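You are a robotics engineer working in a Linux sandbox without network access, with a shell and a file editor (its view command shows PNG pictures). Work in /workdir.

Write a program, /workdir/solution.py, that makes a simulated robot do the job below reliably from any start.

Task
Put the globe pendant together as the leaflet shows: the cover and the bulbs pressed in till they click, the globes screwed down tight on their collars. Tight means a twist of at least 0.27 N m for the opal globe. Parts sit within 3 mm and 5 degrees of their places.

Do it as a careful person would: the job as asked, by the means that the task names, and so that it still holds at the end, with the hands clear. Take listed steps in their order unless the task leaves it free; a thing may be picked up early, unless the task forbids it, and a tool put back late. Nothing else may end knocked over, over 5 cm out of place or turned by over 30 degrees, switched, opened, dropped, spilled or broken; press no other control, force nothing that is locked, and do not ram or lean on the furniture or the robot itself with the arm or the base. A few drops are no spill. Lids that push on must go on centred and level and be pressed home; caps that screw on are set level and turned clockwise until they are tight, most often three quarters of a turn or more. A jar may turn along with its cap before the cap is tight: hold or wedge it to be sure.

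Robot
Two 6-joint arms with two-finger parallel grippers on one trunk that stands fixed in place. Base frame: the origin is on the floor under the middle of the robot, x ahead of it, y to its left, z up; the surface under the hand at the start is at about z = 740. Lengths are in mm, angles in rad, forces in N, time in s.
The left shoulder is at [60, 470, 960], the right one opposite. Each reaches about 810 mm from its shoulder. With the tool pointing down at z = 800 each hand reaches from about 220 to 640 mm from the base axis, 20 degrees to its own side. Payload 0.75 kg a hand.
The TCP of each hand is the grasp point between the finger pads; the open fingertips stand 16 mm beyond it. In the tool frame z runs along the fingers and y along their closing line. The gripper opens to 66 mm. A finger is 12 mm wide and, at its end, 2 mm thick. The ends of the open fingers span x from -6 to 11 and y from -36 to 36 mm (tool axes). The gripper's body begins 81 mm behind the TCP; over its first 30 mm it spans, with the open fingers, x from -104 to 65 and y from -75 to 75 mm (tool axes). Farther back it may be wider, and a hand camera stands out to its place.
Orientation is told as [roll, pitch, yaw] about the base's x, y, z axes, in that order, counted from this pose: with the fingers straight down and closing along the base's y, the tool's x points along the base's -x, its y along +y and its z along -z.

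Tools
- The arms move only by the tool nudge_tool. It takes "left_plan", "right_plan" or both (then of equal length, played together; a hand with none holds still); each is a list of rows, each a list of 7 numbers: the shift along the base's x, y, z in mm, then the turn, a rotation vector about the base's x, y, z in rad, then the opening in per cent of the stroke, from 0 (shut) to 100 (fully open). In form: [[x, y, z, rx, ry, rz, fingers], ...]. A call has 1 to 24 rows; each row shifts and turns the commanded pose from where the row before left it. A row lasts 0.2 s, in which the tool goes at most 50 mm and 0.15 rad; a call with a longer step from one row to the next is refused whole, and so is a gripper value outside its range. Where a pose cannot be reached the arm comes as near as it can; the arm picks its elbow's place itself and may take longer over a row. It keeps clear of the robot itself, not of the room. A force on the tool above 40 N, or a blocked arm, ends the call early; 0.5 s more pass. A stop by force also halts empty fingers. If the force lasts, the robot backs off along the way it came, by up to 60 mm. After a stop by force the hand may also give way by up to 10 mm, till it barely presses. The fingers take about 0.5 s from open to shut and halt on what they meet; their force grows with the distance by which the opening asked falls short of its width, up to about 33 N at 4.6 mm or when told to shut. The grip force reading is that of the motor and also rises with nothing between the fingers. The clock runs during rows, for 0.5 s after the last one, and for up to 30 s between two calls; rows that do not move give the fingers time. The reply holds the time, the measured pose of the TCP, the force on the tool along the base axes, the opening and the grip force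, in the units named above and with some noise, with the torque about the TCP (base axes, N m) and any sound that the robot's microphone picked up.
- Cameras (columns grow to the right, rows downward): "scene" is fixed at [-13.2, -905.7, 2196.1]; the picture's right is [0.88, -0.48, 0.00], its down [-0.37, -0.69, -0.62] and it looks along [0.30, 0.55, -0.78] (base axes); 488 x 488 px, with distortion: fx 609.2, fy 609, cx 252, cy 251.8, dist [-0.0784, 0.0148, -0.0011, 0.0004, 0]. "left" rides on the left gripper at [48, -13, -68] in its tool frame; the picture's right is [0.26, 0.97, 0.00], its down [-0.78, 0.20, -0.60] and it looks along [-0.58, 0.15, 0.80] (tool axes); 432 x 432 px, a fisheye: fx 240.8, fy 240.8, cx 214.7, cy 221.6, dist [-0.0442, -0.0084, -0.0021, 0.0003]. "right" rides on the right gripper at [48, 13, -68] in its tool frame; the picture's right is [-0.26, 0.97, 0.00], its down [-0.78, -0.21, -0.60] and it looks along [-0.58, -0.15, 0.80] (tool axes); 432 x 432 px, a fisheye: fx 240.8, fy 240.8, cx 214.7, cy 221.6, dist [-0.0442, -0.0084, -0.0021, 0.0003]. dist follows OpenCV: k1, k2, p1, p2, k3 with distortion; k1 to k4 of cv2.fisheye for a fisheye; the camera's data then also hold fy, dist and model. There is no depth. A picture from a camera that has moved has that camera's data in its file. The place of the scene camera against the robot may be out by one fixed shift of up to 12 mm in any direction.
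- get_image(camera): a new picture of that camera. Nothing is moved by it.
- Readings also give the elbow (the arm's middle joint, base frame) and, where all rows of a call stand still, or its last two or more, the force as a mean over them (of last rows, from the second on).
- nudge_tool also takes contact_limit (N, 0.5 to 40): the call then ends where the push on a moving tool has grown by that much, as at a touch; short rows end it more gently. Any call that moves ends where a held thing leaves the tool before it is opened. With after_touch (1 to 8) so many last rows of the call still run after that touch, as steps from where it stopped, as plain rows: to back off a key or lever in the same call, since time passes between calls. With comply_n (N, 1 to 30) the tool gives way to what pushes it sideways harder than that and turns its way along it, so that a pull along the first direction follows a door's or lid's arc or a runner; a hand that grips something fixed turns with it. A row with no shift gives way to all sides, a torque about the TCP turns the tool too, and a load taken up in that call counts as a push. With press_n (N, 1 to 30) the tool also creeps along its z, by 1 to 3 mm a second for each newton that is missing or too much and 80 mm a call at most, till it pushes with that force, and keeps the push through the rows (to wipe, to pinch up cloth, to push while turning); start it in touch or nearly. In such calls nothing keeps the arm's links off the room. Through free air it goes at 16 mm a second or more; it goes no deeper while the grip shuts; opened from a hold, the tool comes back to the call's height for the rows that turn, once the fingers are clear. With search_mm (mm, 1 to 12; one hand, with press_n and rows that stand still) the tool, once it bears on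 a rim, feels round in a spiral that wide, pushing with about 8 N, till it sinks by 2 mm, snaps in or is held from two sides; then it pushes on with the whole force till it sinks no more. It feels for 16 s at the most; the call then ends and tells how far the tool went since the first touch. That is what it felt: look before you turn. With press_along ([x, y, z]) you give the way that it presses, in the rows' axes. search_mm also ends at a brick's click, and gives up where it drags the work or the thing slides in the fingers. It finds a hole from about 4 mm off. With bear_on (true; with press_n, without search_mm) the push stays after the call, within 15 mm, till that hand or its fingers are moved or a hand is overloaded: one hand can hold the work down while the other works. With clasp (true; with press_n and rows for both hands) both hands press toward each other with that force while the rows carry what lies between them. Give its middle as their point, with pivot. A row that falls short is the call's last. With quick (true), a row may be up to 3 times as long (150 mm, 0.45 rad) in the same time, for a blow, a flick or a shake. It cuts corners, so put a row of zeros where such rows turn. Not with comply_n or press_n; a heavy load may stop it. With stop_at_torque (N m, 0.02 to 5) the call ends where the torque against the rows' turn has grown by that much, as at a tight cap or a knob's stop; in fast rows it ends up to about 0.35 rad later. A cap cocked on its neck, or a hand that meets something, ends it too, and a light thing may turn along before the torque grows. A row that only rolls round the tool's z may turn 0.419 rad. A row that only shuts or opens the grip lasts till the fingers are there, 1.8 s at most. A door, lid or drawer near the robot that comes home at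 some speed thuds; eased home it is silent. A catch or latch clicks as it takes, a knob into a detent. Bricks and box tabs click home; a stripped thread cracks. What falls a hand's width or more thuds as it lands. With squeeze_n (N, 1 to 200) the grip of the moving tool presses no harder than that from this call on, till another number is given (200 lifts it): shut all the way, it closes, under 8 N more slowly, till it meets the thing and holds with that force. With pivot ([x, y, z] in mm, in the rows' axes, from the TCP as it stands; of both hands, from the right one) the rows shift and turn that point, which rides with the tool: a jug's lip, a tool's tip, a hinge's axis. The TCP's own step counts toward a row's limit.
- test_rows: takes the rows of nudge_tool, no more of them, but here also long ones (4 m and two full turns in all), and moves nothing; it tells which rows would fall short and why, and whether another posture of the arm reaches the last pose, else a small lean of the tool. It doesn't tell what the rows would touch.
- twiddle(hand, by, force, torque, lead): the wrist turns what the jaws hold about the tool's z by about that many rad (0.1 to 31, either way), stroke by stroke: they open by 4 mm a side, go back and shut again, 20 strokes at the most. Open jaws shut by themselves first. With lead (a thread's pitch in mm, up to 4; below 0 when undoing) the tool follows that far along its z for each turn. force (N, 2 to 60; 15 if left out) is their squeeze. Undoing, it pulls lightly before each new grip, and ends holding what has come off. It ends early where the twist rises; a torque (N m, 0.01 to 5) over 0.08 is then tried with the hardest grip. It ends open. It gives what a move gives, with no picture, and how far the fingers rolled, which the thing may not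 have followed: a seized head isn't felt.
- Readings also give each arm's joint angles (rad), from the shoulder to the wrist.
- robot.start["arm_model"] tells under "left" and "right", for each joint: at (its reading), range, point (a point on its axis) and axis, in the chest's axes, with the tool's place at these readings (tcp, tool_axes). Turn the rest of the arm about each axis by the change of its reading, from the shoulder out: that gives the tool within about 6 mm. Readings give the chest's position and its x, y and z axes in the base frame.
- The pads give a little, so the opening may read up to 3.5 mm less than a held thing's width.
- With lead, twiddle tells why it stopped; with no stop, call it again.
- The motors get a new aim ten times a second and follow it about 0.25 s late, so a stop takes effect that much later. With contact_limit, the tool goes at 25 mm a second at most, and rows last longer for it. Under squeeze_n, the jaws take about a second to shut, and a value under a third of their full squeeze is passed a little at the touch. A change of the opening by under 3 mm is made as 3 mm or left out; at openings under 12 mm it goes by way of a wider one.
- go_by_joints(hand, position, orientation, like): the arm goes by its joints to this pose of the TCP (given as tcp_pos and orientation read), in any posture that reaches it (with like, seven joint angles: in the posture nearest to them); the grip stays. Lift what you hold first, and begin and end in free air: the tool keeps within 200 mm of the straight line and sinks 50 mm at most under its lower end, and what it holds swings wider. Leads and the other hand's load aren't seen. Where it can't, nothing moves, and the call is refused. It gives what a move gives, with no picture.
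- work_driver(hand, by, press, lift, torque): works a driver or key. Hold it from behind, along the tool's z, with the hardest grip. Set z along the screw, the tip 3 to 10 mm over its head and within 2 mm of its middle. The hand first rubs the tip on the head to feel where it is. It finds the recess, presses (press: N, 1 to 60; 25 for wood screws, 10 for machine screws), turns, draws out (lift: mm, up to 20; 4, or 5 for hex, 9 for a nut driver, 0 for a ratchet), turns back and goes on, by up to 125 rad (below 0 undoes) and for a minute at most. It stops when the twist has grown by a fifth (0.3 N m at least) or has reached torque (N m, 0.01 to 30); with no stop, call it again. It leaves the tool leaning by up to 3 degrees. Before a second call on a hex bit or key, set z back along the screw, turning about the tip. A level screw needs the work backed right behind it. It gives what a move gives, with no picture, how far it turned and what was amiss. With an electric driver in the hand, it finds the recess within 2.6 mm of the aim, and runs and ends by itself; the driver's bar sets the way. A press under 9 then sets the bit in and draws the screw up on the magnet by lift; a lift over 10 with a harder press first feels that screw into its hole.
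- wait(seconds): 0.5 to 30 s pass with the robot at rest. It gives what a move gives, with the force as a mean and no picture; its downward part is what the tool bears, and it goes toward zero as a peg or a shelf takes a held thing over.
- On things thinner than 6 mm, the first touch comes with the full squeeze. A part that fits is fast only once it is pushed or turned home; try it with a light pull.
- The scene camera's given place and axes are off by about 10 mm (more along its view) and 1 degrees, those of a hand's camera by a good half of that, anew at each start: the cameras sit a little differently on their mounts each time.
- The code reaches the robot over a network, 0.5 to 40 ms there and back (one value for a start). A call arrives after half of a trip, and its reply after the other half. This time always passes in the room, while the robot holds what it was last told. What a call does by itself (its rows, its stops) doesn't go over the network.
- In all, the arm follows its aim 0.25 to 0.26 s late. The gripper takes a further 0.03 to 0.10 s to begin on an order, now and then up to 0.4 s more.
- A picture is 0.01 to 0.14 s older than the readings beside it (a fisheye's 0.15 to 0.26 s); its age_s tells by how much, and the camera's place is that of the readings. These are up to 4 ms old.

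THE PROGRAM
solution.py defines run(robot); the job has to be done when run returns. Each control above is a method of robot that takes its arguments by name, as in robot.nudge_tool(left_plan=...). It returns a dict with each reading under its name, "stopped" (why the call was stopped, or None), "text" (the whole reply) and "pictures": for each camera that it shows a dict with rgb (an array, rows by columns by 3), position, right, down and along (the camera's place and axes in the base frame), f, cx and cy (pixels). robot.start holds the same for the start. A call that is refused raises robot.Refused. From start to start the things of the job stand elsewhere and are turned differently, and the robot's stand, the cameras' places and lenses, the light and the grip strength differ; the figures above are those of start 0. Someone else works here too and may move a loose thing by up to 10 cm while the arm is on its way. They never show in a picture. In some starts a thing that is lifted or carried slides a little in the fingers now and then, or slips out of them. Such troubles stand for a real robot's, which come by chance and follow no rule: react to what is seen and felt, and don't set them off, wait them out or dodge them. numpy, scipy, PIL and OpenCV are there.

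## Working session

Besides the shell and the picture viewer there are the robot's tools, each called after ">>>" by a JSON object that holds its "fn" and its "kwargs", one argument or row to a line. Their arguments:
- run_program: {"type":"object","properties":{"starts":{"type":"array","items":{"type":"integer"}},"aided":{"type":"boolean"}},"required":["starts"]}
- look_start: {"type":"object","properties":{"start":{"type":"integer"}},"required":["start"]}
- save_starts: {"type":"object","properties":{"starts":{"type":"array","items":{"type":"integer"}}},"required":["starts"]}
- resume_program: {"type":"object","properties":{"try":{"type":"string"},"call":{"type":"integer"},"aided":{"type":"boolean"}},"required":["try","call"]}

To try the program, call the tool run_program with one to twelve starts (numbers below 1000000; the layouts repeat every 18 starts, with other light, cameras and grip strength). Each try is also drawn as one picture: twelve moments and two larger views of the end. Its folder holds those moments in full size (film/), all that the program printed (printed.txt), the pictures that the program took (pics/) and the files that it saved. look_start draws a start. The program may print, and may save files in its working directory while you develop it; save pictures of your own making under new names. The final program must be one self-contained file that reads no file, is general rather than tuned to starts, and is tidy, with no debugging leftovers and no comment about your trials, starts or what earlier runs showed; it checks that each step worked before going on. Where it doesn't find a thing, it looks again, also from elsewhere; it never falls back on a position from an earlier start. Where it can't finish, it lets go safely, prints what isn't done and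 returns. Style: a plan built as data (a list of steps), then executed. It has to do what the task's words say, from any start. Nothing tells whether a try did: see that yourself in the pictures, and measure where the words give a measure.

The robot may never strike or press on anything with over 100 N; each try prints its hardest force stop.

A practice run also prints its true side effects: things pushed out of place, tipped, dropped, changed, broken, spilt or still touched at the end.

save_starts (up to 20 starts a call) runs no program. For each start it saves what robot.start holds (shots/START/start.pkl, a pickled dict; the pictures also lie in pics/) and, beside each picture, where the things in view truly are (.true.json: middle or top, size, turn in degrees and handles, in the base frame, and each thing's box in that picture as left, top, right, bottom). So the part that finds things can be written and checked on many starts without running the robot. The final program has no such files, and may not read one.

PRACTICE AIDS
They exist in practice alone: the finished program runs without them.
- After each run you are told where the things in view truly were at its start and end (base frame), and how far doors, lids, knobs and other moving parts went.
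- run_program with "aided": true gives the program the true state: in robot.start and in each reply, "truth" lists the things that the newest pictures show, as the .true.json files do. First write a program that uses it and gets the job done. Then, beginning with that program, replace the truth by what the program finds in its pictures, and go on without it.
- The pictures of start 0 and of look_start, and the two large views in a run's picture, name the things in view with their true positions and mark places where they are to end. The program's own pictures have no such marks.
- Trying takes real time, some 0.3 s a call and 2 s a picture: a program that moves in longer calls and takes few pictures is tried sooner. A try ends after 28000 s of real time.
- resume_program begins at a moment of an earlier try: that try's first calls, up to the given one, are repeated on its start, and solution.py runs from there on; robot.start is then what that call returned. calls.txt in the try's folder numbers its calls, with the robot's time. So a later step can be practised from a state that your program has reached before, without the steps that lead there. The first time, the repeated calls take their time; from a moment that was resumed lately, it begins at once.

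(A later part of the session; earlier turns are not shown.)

View /workdir/v/scene0.png

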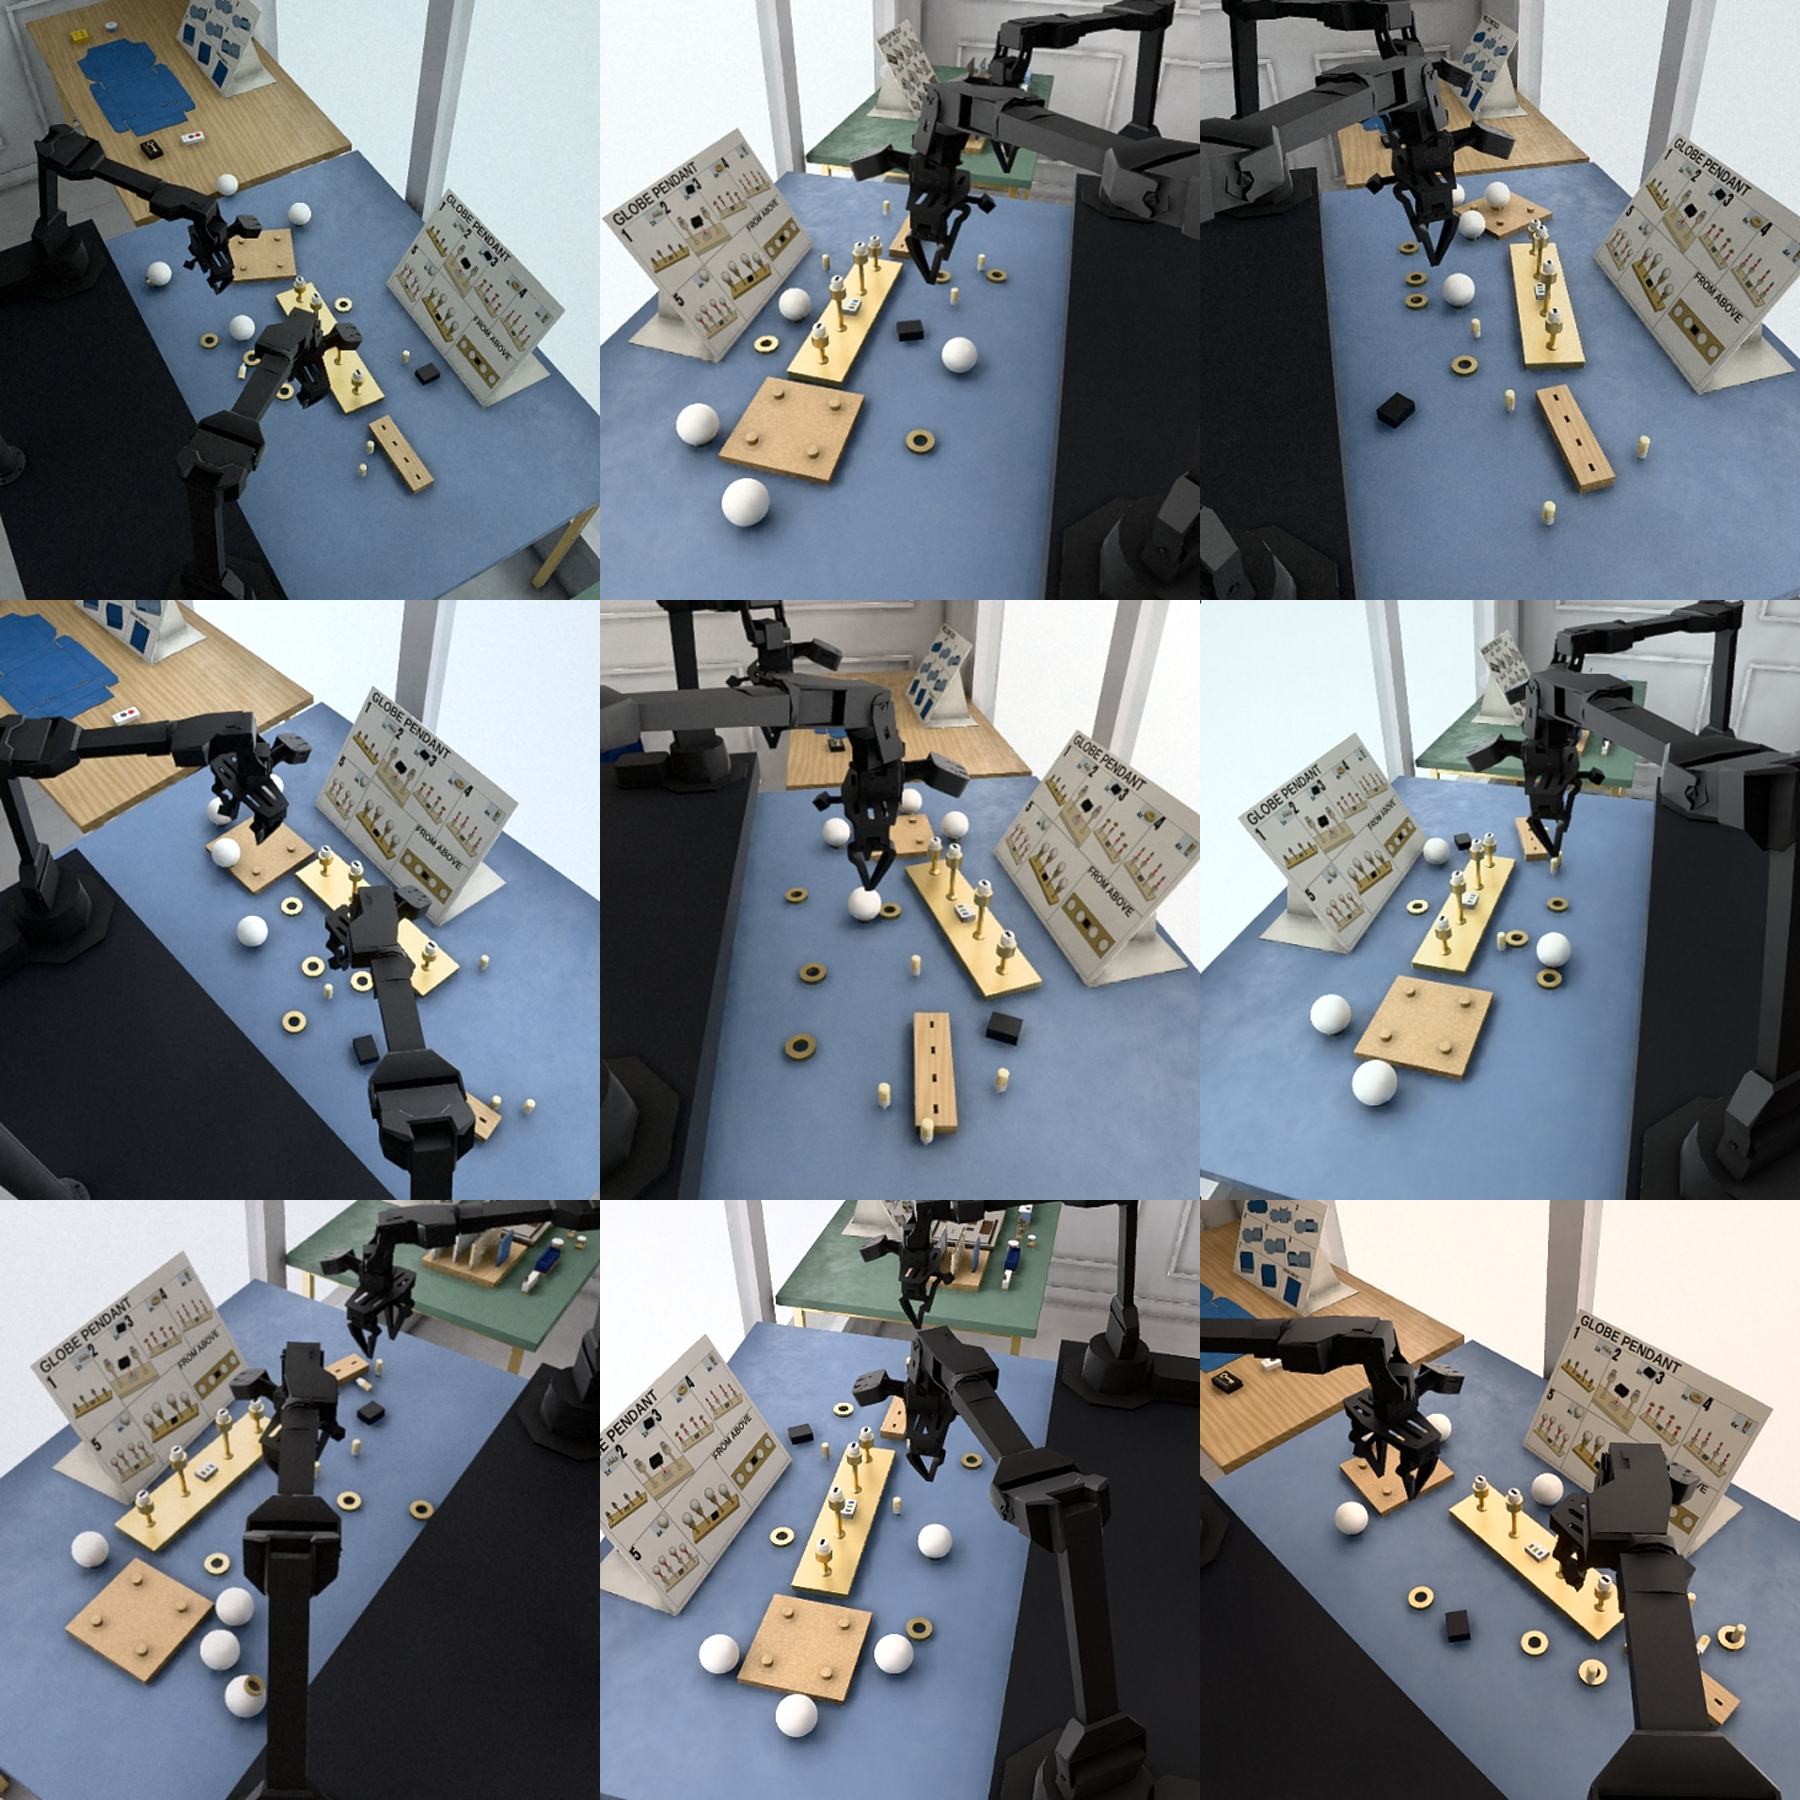

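View /workdir/v/scene1.png

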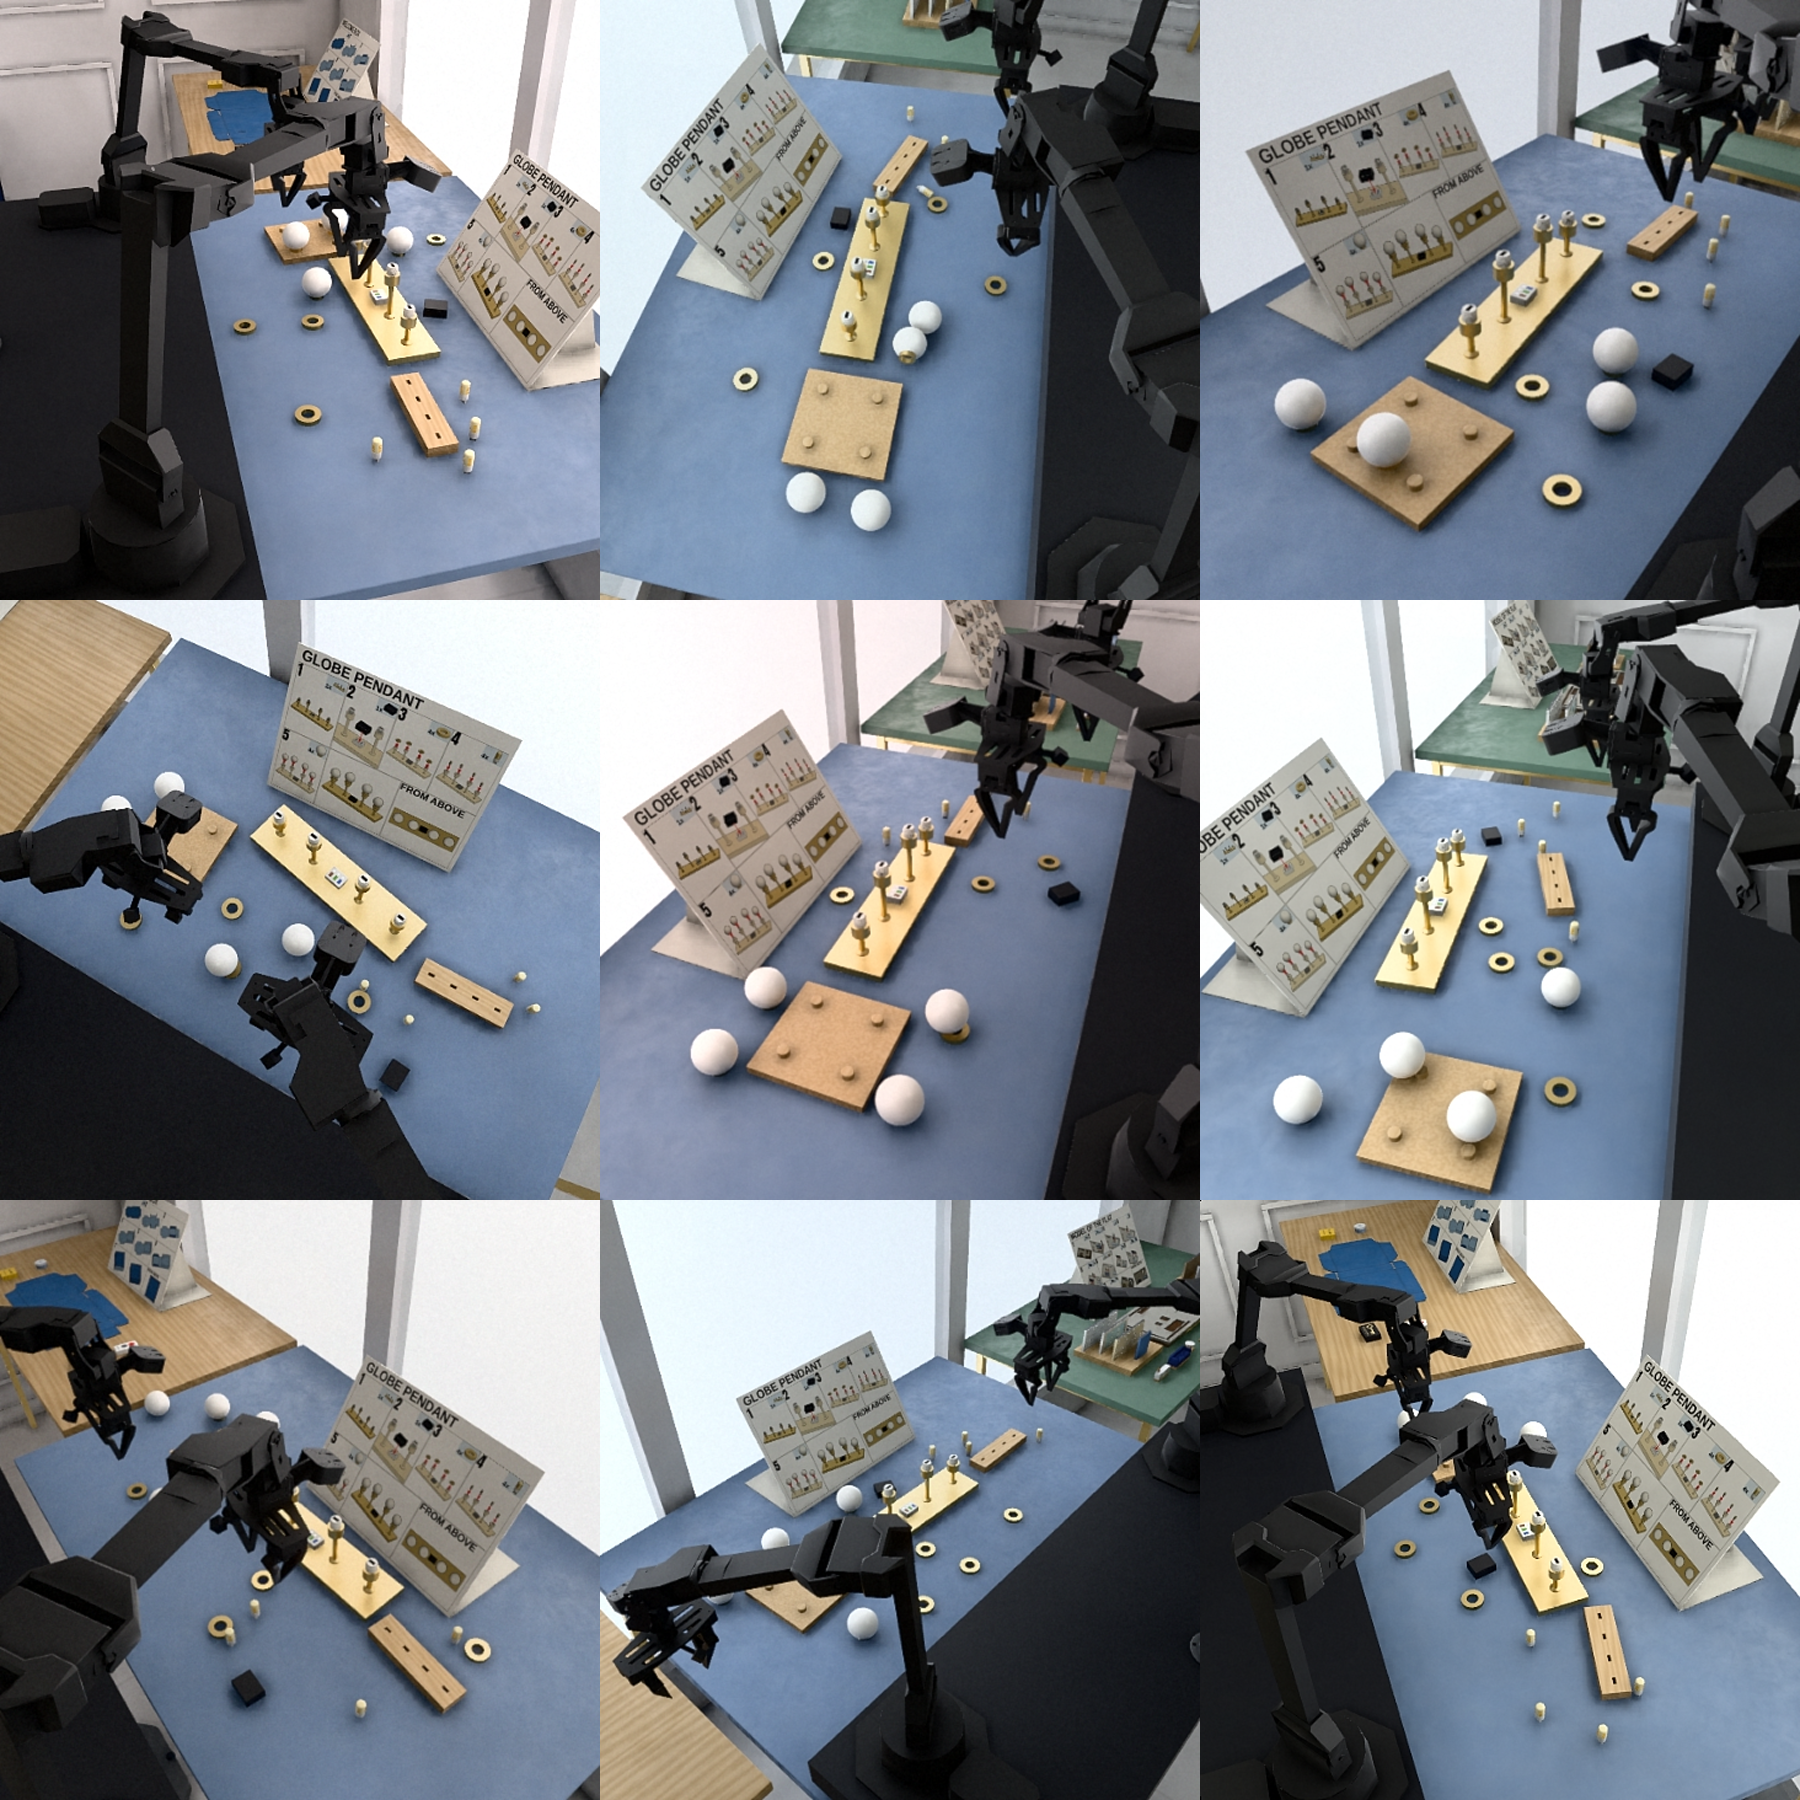

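>>> {"fn": "look_start", "kwargs": {
  "start": 4
}}

```text
clock: 0.0
left_tcp_pos: [275.9, 82.8, 1061.3]
left_orientation: [0.012, 0.011, -0.005]
left_force: [0.0, -0.5, 0.2]
left_moment: [-0.03, -0.01, 0.0]
left_width: 66.0
left_finger_force: 0.0
left_joint angles: [1.061, 0.311, 0.0, 1.148, 0.003, 1.7, 1.056]
left_elbow: [131.9, 339.9, 1226.9]
right_tcp_pos: [399.2, -230.5, 989.7]
right_orientation: [-0.009, 0.012, 0.004]
right_force: [-0.1, 0.2, -0.6]
right_moment: [-0.01, 0.06, -0.02]
right_width: 66.0
right_finger_force: 0.1
right_joint angles: [0.614, 0.216, 0.0, 1.524, 0.0, 1.417, 0.609]
right_elbow: [160.1, -399.1, 1239.9]
chest position: [-0.0, -0.0, 960.0]
chest axes: [[1.0, 0.0, 0.0], [0.0, 1.0, 0.0], [0.0, 0.0, 1.0]]
pictures: runs/002_start4/pics/000_scene.png, runs/002_start4/pics/000_right.png, runs/002_start4/pics/000_left.png
```

View /workdir/runs/002_start4/pics/000_scene.png

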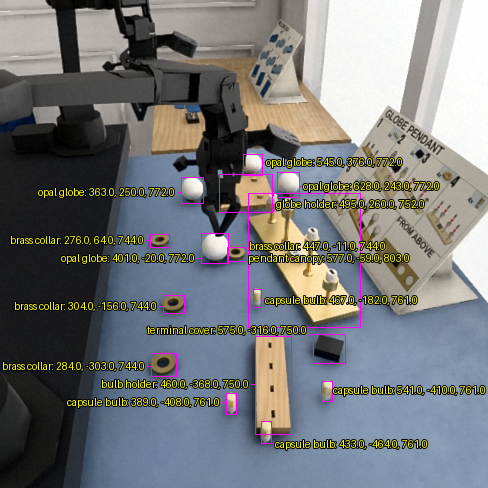

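```bash
cd /workdir && ls -R runs | head -30; python3 -c "
import pickle,numpy as np,cv2
S=[pickle.load(open(f'shots/{i}/start.pkl','rb')) for i in range(18)]
ims=[S[i]['pictures'][c]['rgb'] for i in range(1,9) for c in ['right','left']]
m=np.vstack([np.hstack(ims[4*r:4*r+4]) for r in range(4)])
cv2.imwrite(f'v/hands.png',m[...,::-1])
"
```

```text
runs:
002_start4

runs/002_start4:
pics

runs/002_start4/pics:
000_left.json
000_left.png
000_right.json
000_right.png
000_scene.json
000_scene.png
```

View /workdir/v/hands.png

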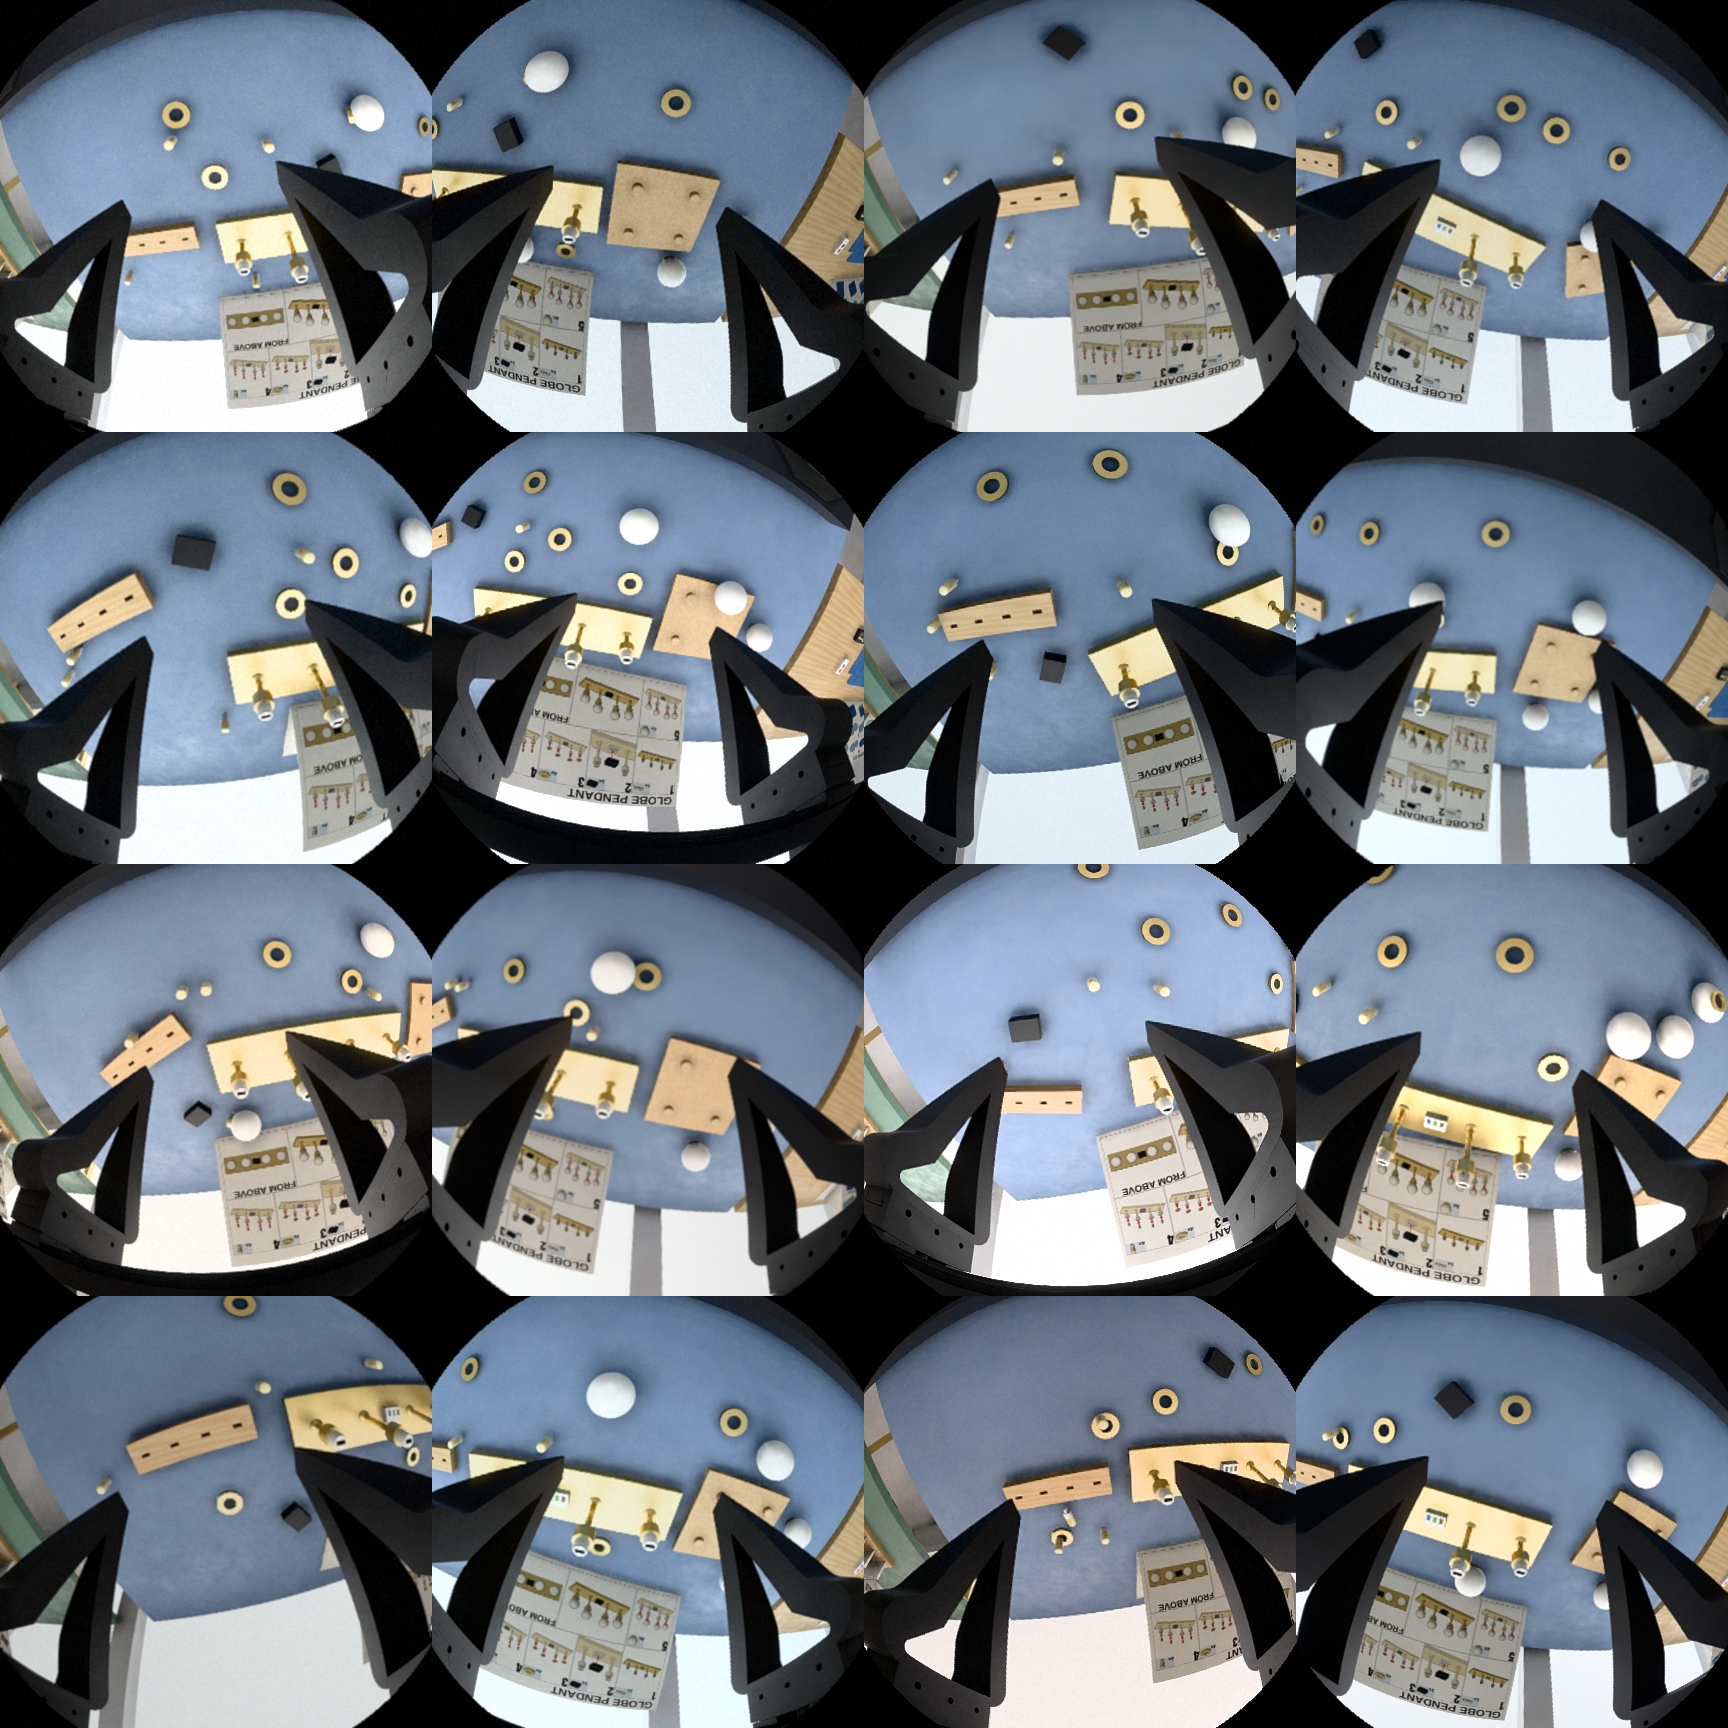

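```bash
cd /workdir && cat > solution.py <<'EOF'
import numpy as np, pickle, time, os, sys
from scipy.spatial.transform import Rotation as Rot
R0=np.diag([-1.,1,-1])
LOG=[]
def pose(r,h):
    return np.array(r[h+'_tcp_pos']), Rot.from_euler('xyz',r[h+'_orientation']).as_matrix()@R0
def ori(yaw,tilt,roll=0):
    return (Rot.from_euler('z',yaw,degrees=True)*Rot.from_euler('y',-tilt,degrees=True)*Rot.from_euler('z',roll,degrees=True)).as_matrix()@R0
def run(robot):
    st={'r':robot.start}
    print([k for k in robot.start], robot.start.get('truth'))
    cmd={h:pose(robot.start,h) for h in ('left','right')}
    def move(h,p,R,g=100):
        p0,Ra=cmd[h]; p=np.array(p,float)
        rv=Rot.from_matrix(R@Ra.T).as_rotvec(); d=p-p0
        n=int(max(1,np.ceil(np.linalg.norm(d)/30),np.ceil(np.linalg.norm(rv)/0.12)))
        rows=[[*(d/n),*(rv/n),g]]*n+[[0]*6+[g]]*2
        t=time.time()
        r=robot.nudge_tool(**{h+'_plan':[[float(x) for x in q] for q in rows]})
        cmd[h]=(p,R); st['r']=r
        pm,Rm=pose(r,h)
        print(h,'err',(pm-p).round(1),np.degrees(Rot.from_matrix(Rm@R.T).as_rotvec()).round(2),r['stopped'],r[h+'_force'],list(r['pictures']),'%.2fs'%(time.time()-t))
        LOG.append(('move',h,p,R,r))
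        return r
    def pic(c):
        t=time.time()
        r=robot.get_image(camera=c); LOG.append(('pic',c,r)); print('pic',c,'%.2fs'%(time.time()-t)); return r
    r=move('right',[480,-200,1000],ori(20,50)); print(r['text']); print(list(r))
    r=pic('right'); print(r['text']); print(list(r))
    move('right',[620,-120,990],ori(10,40)); pic('right')
    move('right',[640,-60,990],ori(20,40)); pic('right')
    move('right',[560,-200,920],ori(20,20)); pic('right')
    move('right',[590,-200,880],ori(20,0)); pic('right')
    move('right',[570,-200,880],ori(20,40)); pic('right')
    move('right',[520,-100,880],ori(30,30)); pic('right')
    move('right',[450,-190,815],ori(30,0)); pic('right')
    move('right',[440,-200,790],ori(30,25)); pic('right')
    move('right',[440,-200,850],ori(30,25))
    move('right',[560,-320,800],ori(20,10)); pic('right')
    move('right',[450,-300,900],ori(20,0))
    move('right',[290,-300,790],ori(20,0)); pic('right')
    r=move('right',[290,-300,790],ori(20,0),50); pic('right')
    r=move('right',[290,-300,790],ori(20,0),0); pic('right'); print(r['text'])
    pic('scene')
    pickle.dump(LOG,open('log.pkl','wb'))
EOF
```

```text
(no output)
```

>>> {"fn": "run_program", "kwargs": {
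  "starts": [4],
  "aided": true
}}

```text
start 4: the program ran to its end; ended at 27 s after 29 calls; force stops 0; side effects: none; picture: runs/003_start4/film.png
truly, at the start (base frame, mm): pendant canopy middle [577.0, -59.0, 803.0], turned -80.0 degrees; brass collar middle [276.0, 64.0, 744.0], turned 144.0 degrees; brass collar middle [304.0, -156.0, 744.0], turned 99.0 degrees; brass collar middle [447.0, -11.0, 744.0], turned 157.0 degrees; brass collar middle [284.0, -303.0, 744.0], turned -86.0 degrees; terminal cover middle [575.0, -316.0, 750.0], turned 150.0 degrees; capsule bulb middle [541.0, -410.0, 761.0], turned -158.0 degrees; opal globe middle [401.0, -20.0, 772.0], turned -119.0 degrees; capsule bulb middle [389.0, -408.0, 761.0], turned 89.0 degrees; opal globe middle [545.0, 376.0, 772.0], turned -96.0 degrees; capsule bulb middle [467.0, -182.0, 761.0], turned -28.0 degrees; opal globe middle [628.0, 243.0, 772.0], turned 150.0 degrees; capsule bulb middle [433.0, -464.0, 761.0], turned -114.0 degrees; opal globe middle [363.0, 250.0, 772.0], turned 87.0 degrees; bulb holder middle [460.0, -368.0, 750.0], turned -99.0 degrees; globe holder middle [495.0, 260.0, 752.0], turned -90.0 degrees
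truly, at the end (base frame, mm): pendant canopy middle [577.0, -59.0, 803.0], turned -80.0 degrees; brass collar middle [276.0, 64.0, 744.0], turned 144.0 degrees; brass collar middle [304.0, -156.0, 744.0], turned 99.0 degrees; brass collar middle [447.0, -11.0, 744.0], turned 157.0 degrees; brass collar middle [284.0, -303.0, 744.0], turned -86.0 degrees; terminal cover middle [575.0, -316.0, 750.0], turned 150.0 degrees; capsule bulb middle [541.0, -410.0, 761.0], turned -158.0 degrees; opal globe middle [401.0, -20.0, 772.0], turned -119.0 degrees; capsule bulb middle [389.0, -408.0, 761.0], turned 89.0 degrees; opal globe middle [545.0, 376.0, 772.0], turned -96.0 degrees; capsule bulb middle [467.0, -182.0, 761.0], turned -28.0 degrees; opal globe middle [628.0, 243.0, 772.0], turned 150.0 degrees; capsule bulb middle [433.0, -464.0, 761.0], turned -114.0 degrees; opal globe middle [363.0, 250.0, 772.0], turned 87.0 degrees; bulb holder middle [460.0, -368.0, 750.0], turned -99.0 degrees; globe holder middle [495.0, 260.0, 752.0], turned -90.0 degrees
 'right_orientation', 'right_force', 'right_mean force', 'right_moment', 'right_width', 'right_finger_force', 'right_joint angles', 'right_elbow', "right joints allow a turn about the tool's z of", 'chest position', 'chest axes', 'truth', 'pictures']
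pic right 1.40s
taken
['stopped', 'text', 'taken', 'truth', 'pictures']
right err [-2.5 -0.8 -3.3] [-0.02  0.12  0.37] None [-11.0, -8.0, -2.2] [] 2.27s
pic right 1.43s
right err [ -3.9 -12.4  -4.4] [-0.1   0.28 -1.38] None [-2.5, -3.1, 1.0] [] 0.97s
pic right 2.18s
right err [ -5.  -13.4 -15. ] [-0.71  1.03 -1.49] None [10.8, 5.7, -2.5] [] 1.60s
pic right 1.39s
right err [ -6.6 -12.7  -2.9] [-0.52 -0.06 -1.21] None [-14.3, -6.9, -1.6] [] 1.38s
pic right 1.50s
right err [ -6.2 -12.4 -12.9] [-0.15  1.35 -1.12] None [8.3, 4.9, -2.4] [] 1.56s
pic right 1.90s
right err [ -8.3 -10.7  -1. ] [-0.1   0.18 -1.12] None [-7.3, -5.6, -0.4] [] 1.48s
pic right 1.50s
right err [ -4.1 -11.    5.9] [ 0.16 -1.1  -1.3 ] None [-0.2, 0.6, 2.3] [] 1.48s
pic right 1.61s
right err [ -6.5 -13.8  -5.6] [-0.29  0.84 -1.4 ] None [5.8, 4.8, -4.8] [] 1.35s
pic right 2.12s
right err [-10.8 -16.3  -9.8] [-0.54  1.17 -1.25] None [-0.3, 0.9, -5.3] [] 1.08s
right err [ -9.7 -12.8  -0.3] [-0.14  0.05 -1.23] None [-5.4, -1.8, 1.9] [] 1.81s
pic right 1.66s
right err [ -3.7 -11.5  -6.4] [-0.37  0.17 -1.09] None [7.0, 2.9, -2.5] [] 1.37s
right err [ -5.6 -13.9   2.6] [-0.58 -0.26 -1.21] None [4.0, 2.8, -3.6] [] 2.40s
pic right 1.48s
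right err [ -5.6 -13.9   2.6] [-0.58 -0.26 -1.21] None [0.7, 1.0, -1.6] [] 0.95s
pic right 1.49s
right err [ -5.7 -14.    2.6] [-0.58 -0.26 -1.21] None [1.8, 0.8, -2.6] [] 1.09s
pic right 1.71s
clock: 27.4
left_tcp_pos: [275.9, 82.9, 1061.3]
left_orientation: [0.012, 0.012, -0.004]
left_force: [0.6, 0.2, 0.2]
left_mean force: [-0.17, 0.29, -0.08]
left_moment: [0.01, -0.04, 0.02]
left_width: 66.0
left_finger_force: 0.0
left_joint angles: [1.059, 0.311, 0.0, 1.147, 0.005, 1.702, 1.056]
left_elbow: [133.0, 340.2, 1226.9]
right_tcp_pos: [284.3, -314.0, 792.6]
right_orientation: [-0.011, -0.001, 0.328]
right_force: [1.8, 0.8, -2.6]
right_mean force: [1.07, 0.86, -2.41]
right_moment: [0.07, -0.09, 0.01]
right_width: 0.0
right_finger_force: 25.5
right_joint angles: [0.616, 0.178, 0.0, 2.395, -0.019, 0.572, 0.304]
right_elbow: [151.1, -406.0, 1244.9]
right joints allow a turn about the tool's z of: [2.618, -3.316]
chest position: [-0.0, -0.0, 960.0]
chest axes: [[1.0, 0.0, 0.0], [0.0, 1.0, 0.0], [0.0, 0.0, 1.0]]
pic scene 1.17s
```

```bash
cd /workdir; ls runs/003_start4 runs/003_start4/*/ ; cat runs/003_start4/calls.txt | cut -c1-200 | head; cut -c1-400 runs/003_start4/printed.txt | head -30; cat > mont.py <<'EOF'
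import sys,cv2,numpy as np
def mont(ims,out,cols=4,scale=1.0,labels=None):
    ims=[cv2.resize(i,None,fx=scale,fy=scale,interpolation=cv2.INTER_CUBIC if scale>1 else cv2.INTER_AREA) for i in ims]
    h=max(i.shape[0] for i in ims); w=max(i.shape[1] for i in ims)
    rows=(len(ims)+cols-1)//cols
    M=np.zeros((rows*h,cols*w,3),np.uint8)
    for k,i in enumerate(ims):
        i=np.ascontiguousarray(i)
        if labels: cv2.putText(i,str(labels[k]),(3,14),0,0.5,(0,255,255),1)
        M[k//cols*h:k//cols*h+i.shape[0],k%cols*w:k%cols*w+i.shape[1]]=i
    cv2.imwrite(out,M)
if __name__=='__main__':
    out,cols,scale=sys.argv[1],int(sys.argv[2]),float(sys.argv[3]); fs=sys.argv[4:]
    mont([cv2.imread(f) for f in fs],out,cols,scale,[f.split('/')[-1][:-4] for f in fs])
EOF
python3 mont.py v/a.png 4 1 runs/003_start4/pics/*right.png
```

```text
runs/003_start4:
calls.txt
film
film.png
log.pkl
pics
printed.txt
solution.py

runs/003_start4/film/:
00_0s.png
01_6s.png
02_6s.png
03_12s.png
04_12s.png
05_17s.png
06_17s.png
07_22s.png
08_22s.png
09_27s.png
10_27s.png
11_27s.png

runs/003_start4/pics/:
000_left.json
000_left.png
000_right.json
000_right.png
000_scene.json
000_scene.png
002_right.json
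002_right.png
004_right.json
004_right.png
007_right.json
007_right.png
009_right.json
009_right.png
011_right.json
011_right.png
014_right.json
014_right.png
016_right.json
016_right.png
018_right.json
018_right.png
021_right.json
021_right.png
024_right.json
024_right.png
028_right.json
028_right.png
030_right.json
030_right.png
032_right.json
032_right.png
033_scene.json
033_scene.png
1 2.5 s nudge_tool
2 2.5 s get_image
3 4.7 s nudge_tool
4 4.7 s get_image
5 5.9 s nudge_tool
6 5.9 s get_image
7 8.0 s nudge_tool
8 8.0 s get_image
9 9.6 s nudge_tool
10 9.6 s get_image
['stopped', 'text', 'clock', 'left_tcp_pos', 'left_orientation', 'left_force', 'left_moment', 'left_width', 'left_finger_force', 'left_joint angles', 'left_elbow', 'right_tcp_pos', 'right_orientation', 'right_force', 'right_moment', 'right_width', 'right_finger_force', 'right_joint angles', 'right_elbow', 'chest position', 'chest axes', 'truth', 'pictures', 'arm_model'] [{'name': 'pendant canopy',
right err [ 1.   1.7 -5.9] [-0.49  0.78  0.35] None [5.0, 5.2, 0.2] [] 1.92s
clock: 2.5
left_tcp_pos: [275.7, 82.7, 1061.3]
left_orientation: [0.012, 0.011, -0.005]
left_force: [-0.2, 1.2, -1.4]
left_mean force: [-1.11, 1.43, -0.84]
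left_moment: [-0.06, -0.11, 0.01]
left_width: 66.0
left_finger_force: 0.0
left_joint angles: [1.061, 0.311, 0.0, 1.147, 0.003, 1.7, 1.056]
left_elbow: [131.9, 339.9, 1226.9]
right_tcp_pos: [481.0, -198.3, 994.1]
right_orientation: [-0.005, -0.857, 0.359]
right_force: [5.0, 5.2, 0.2]
right_mean force: [5.27, 4.46, -0.65]
right_moment: [-0.07, 0.13, -0.12]
right_width: 66.0
right_finger_force: 0.1
right_joint angles: [0.667, 0.082, 0.0, 1.932, -0.689, 0.374, 0.859]
right_elbow: [126.1, -418.0, 1253.9]
right joints allow a turn about the tool's z of: [2.094, -3.84]
chest position: [-0.0, -0.0, 960.0]
chest axes: [[1.0, 0.0, 0.0], [0.0, 1.0, 0.0], [0.0, 0.0, 1.0]]
['stopped', 'text', 'clock', 'left_tcp_pos', 'left_orientation', 'left_force', 'left_mean force', 'left_moment', 'left_width', 'left_finger_force', 'left_joint angles', 'left_elbow', 'right_tcp_pos', 'right_orientation', 'right_force', 'right_mean force', 'right_moment', 'right_width', 'right_finger_force', 'right_joint angles', 'right_elbow', "right joints allow a turn about the tool's z of", 'ch
pic right 1.40s
taken
['stopped', 'text', 'taken', 'truth', 'pictures']
right err [-2.5 -0.8 -3.3] [-0.02  0.12  0.37] None [-11.0, -8.0, -2.2] [] 2.27s
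pic right 1.43s
```

View /workdir/v/a.png

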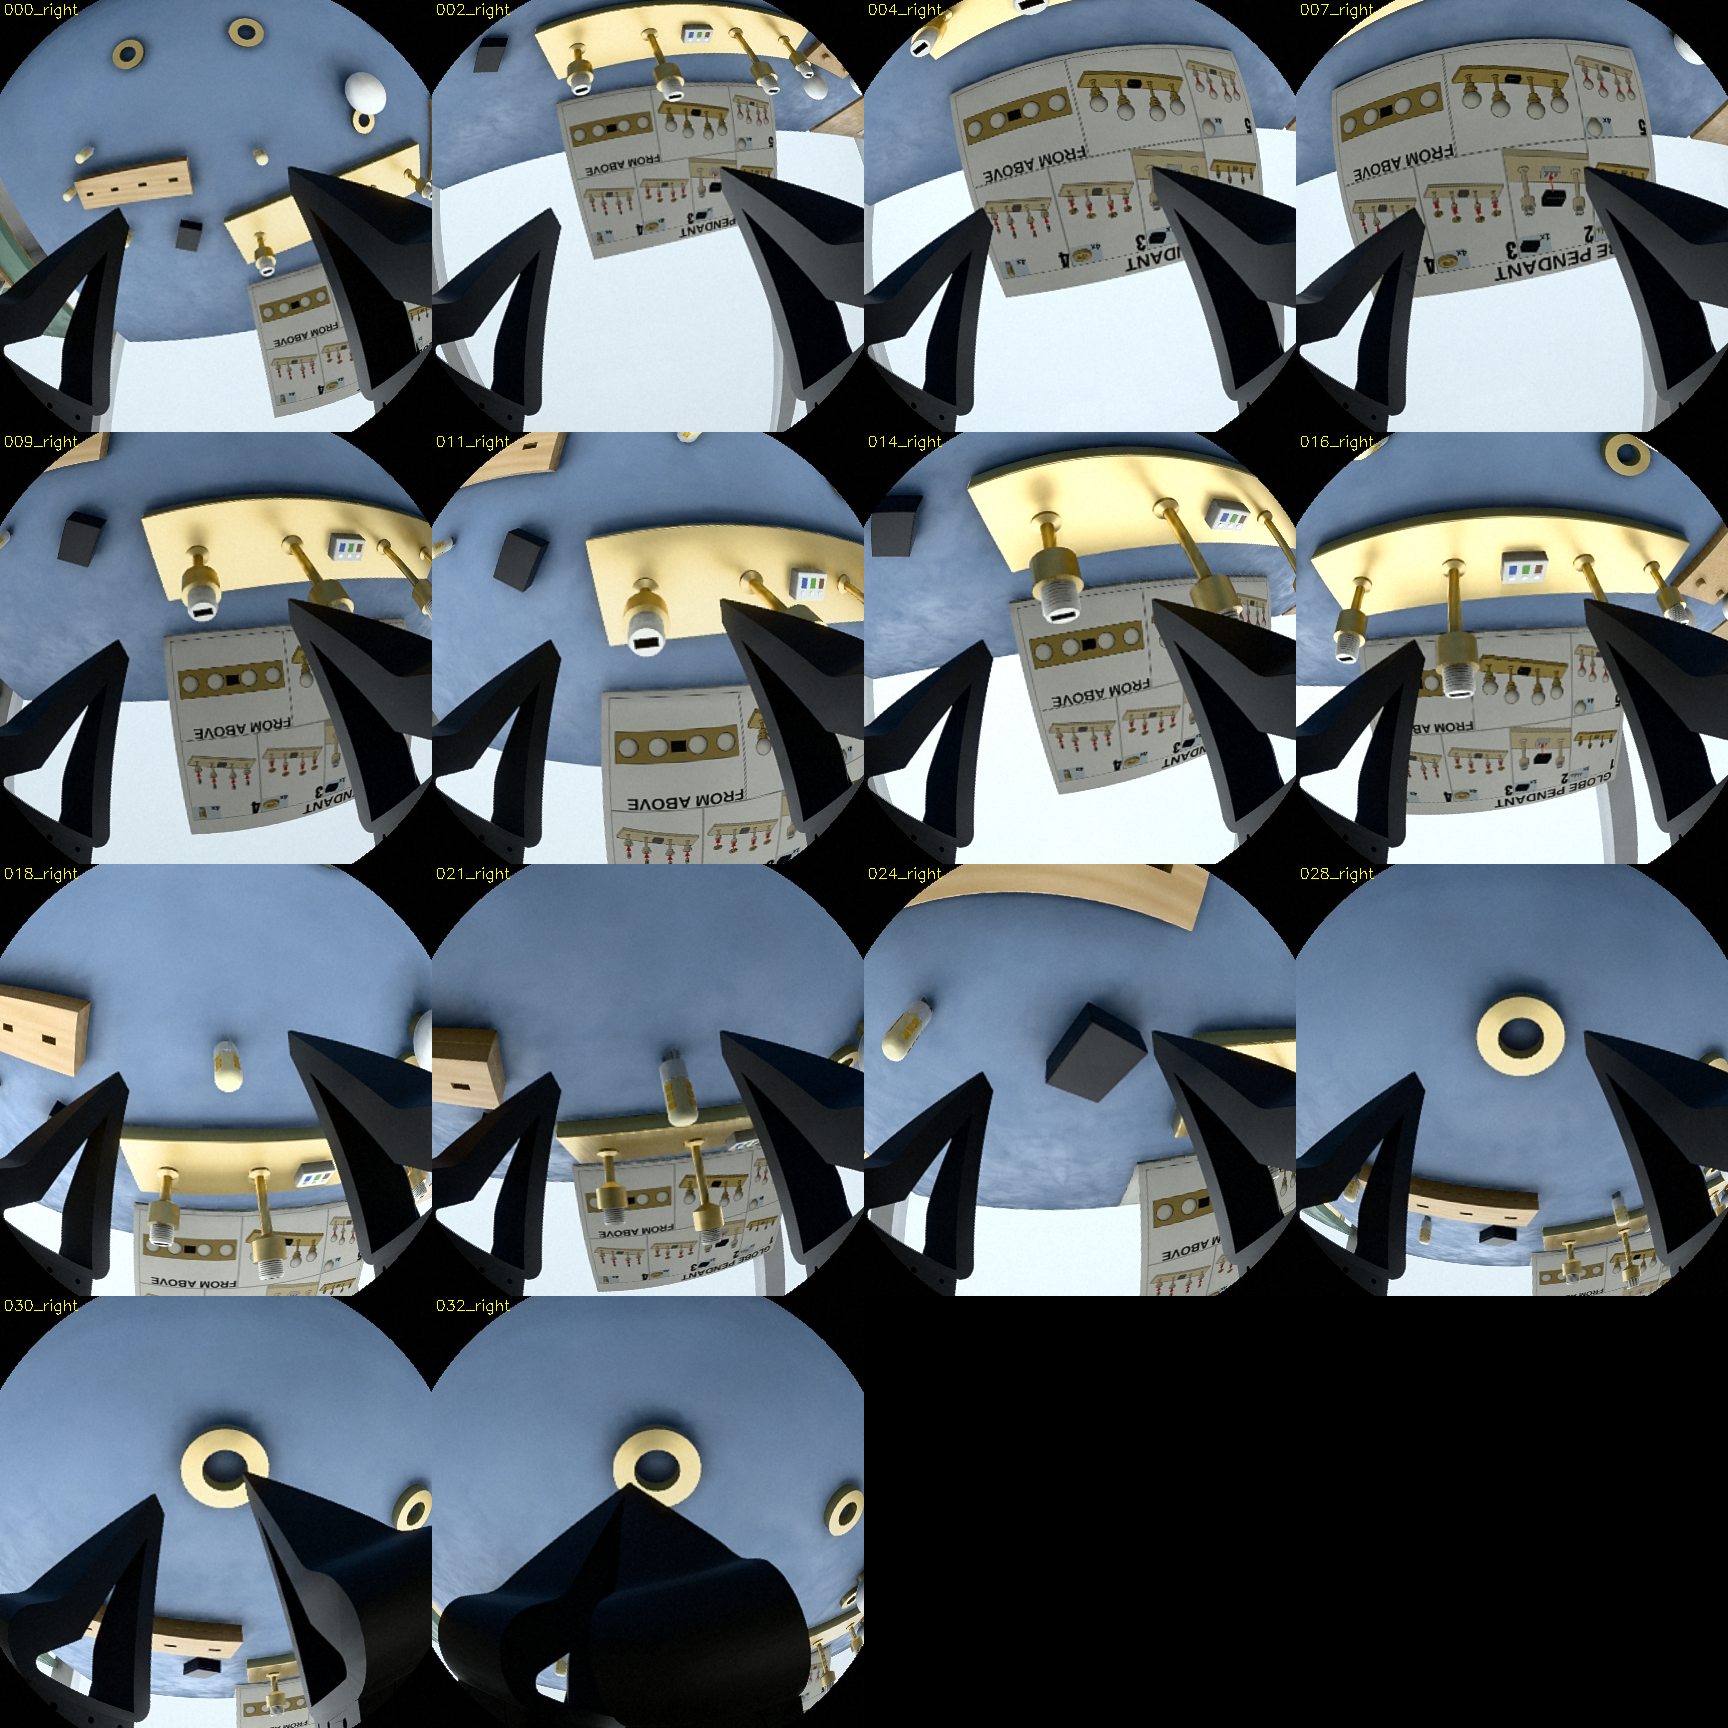

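```bash
cd /workdir && python3 -c "
import cv2,numpy as np
from mont import mont
P='runs/003_start4/pics/%03d_right.png'
def crop(n,x,y,r): return cv2.resize(cv2.imread(P%n)[max(0,y-r):y+r,max(0,x-r):x+r][::-1,::-1],(560,560),interpolation=cv2.INTER_CUBIC)
mont([crop(7,190,170,170),crop(14,190,140,70),crop(11,215,180,55),crop(16,200,170,90),crop(21,248,222,50),crop(28,225,172,55)],'v/a.png',3)
"
```

```text
(no output)
```

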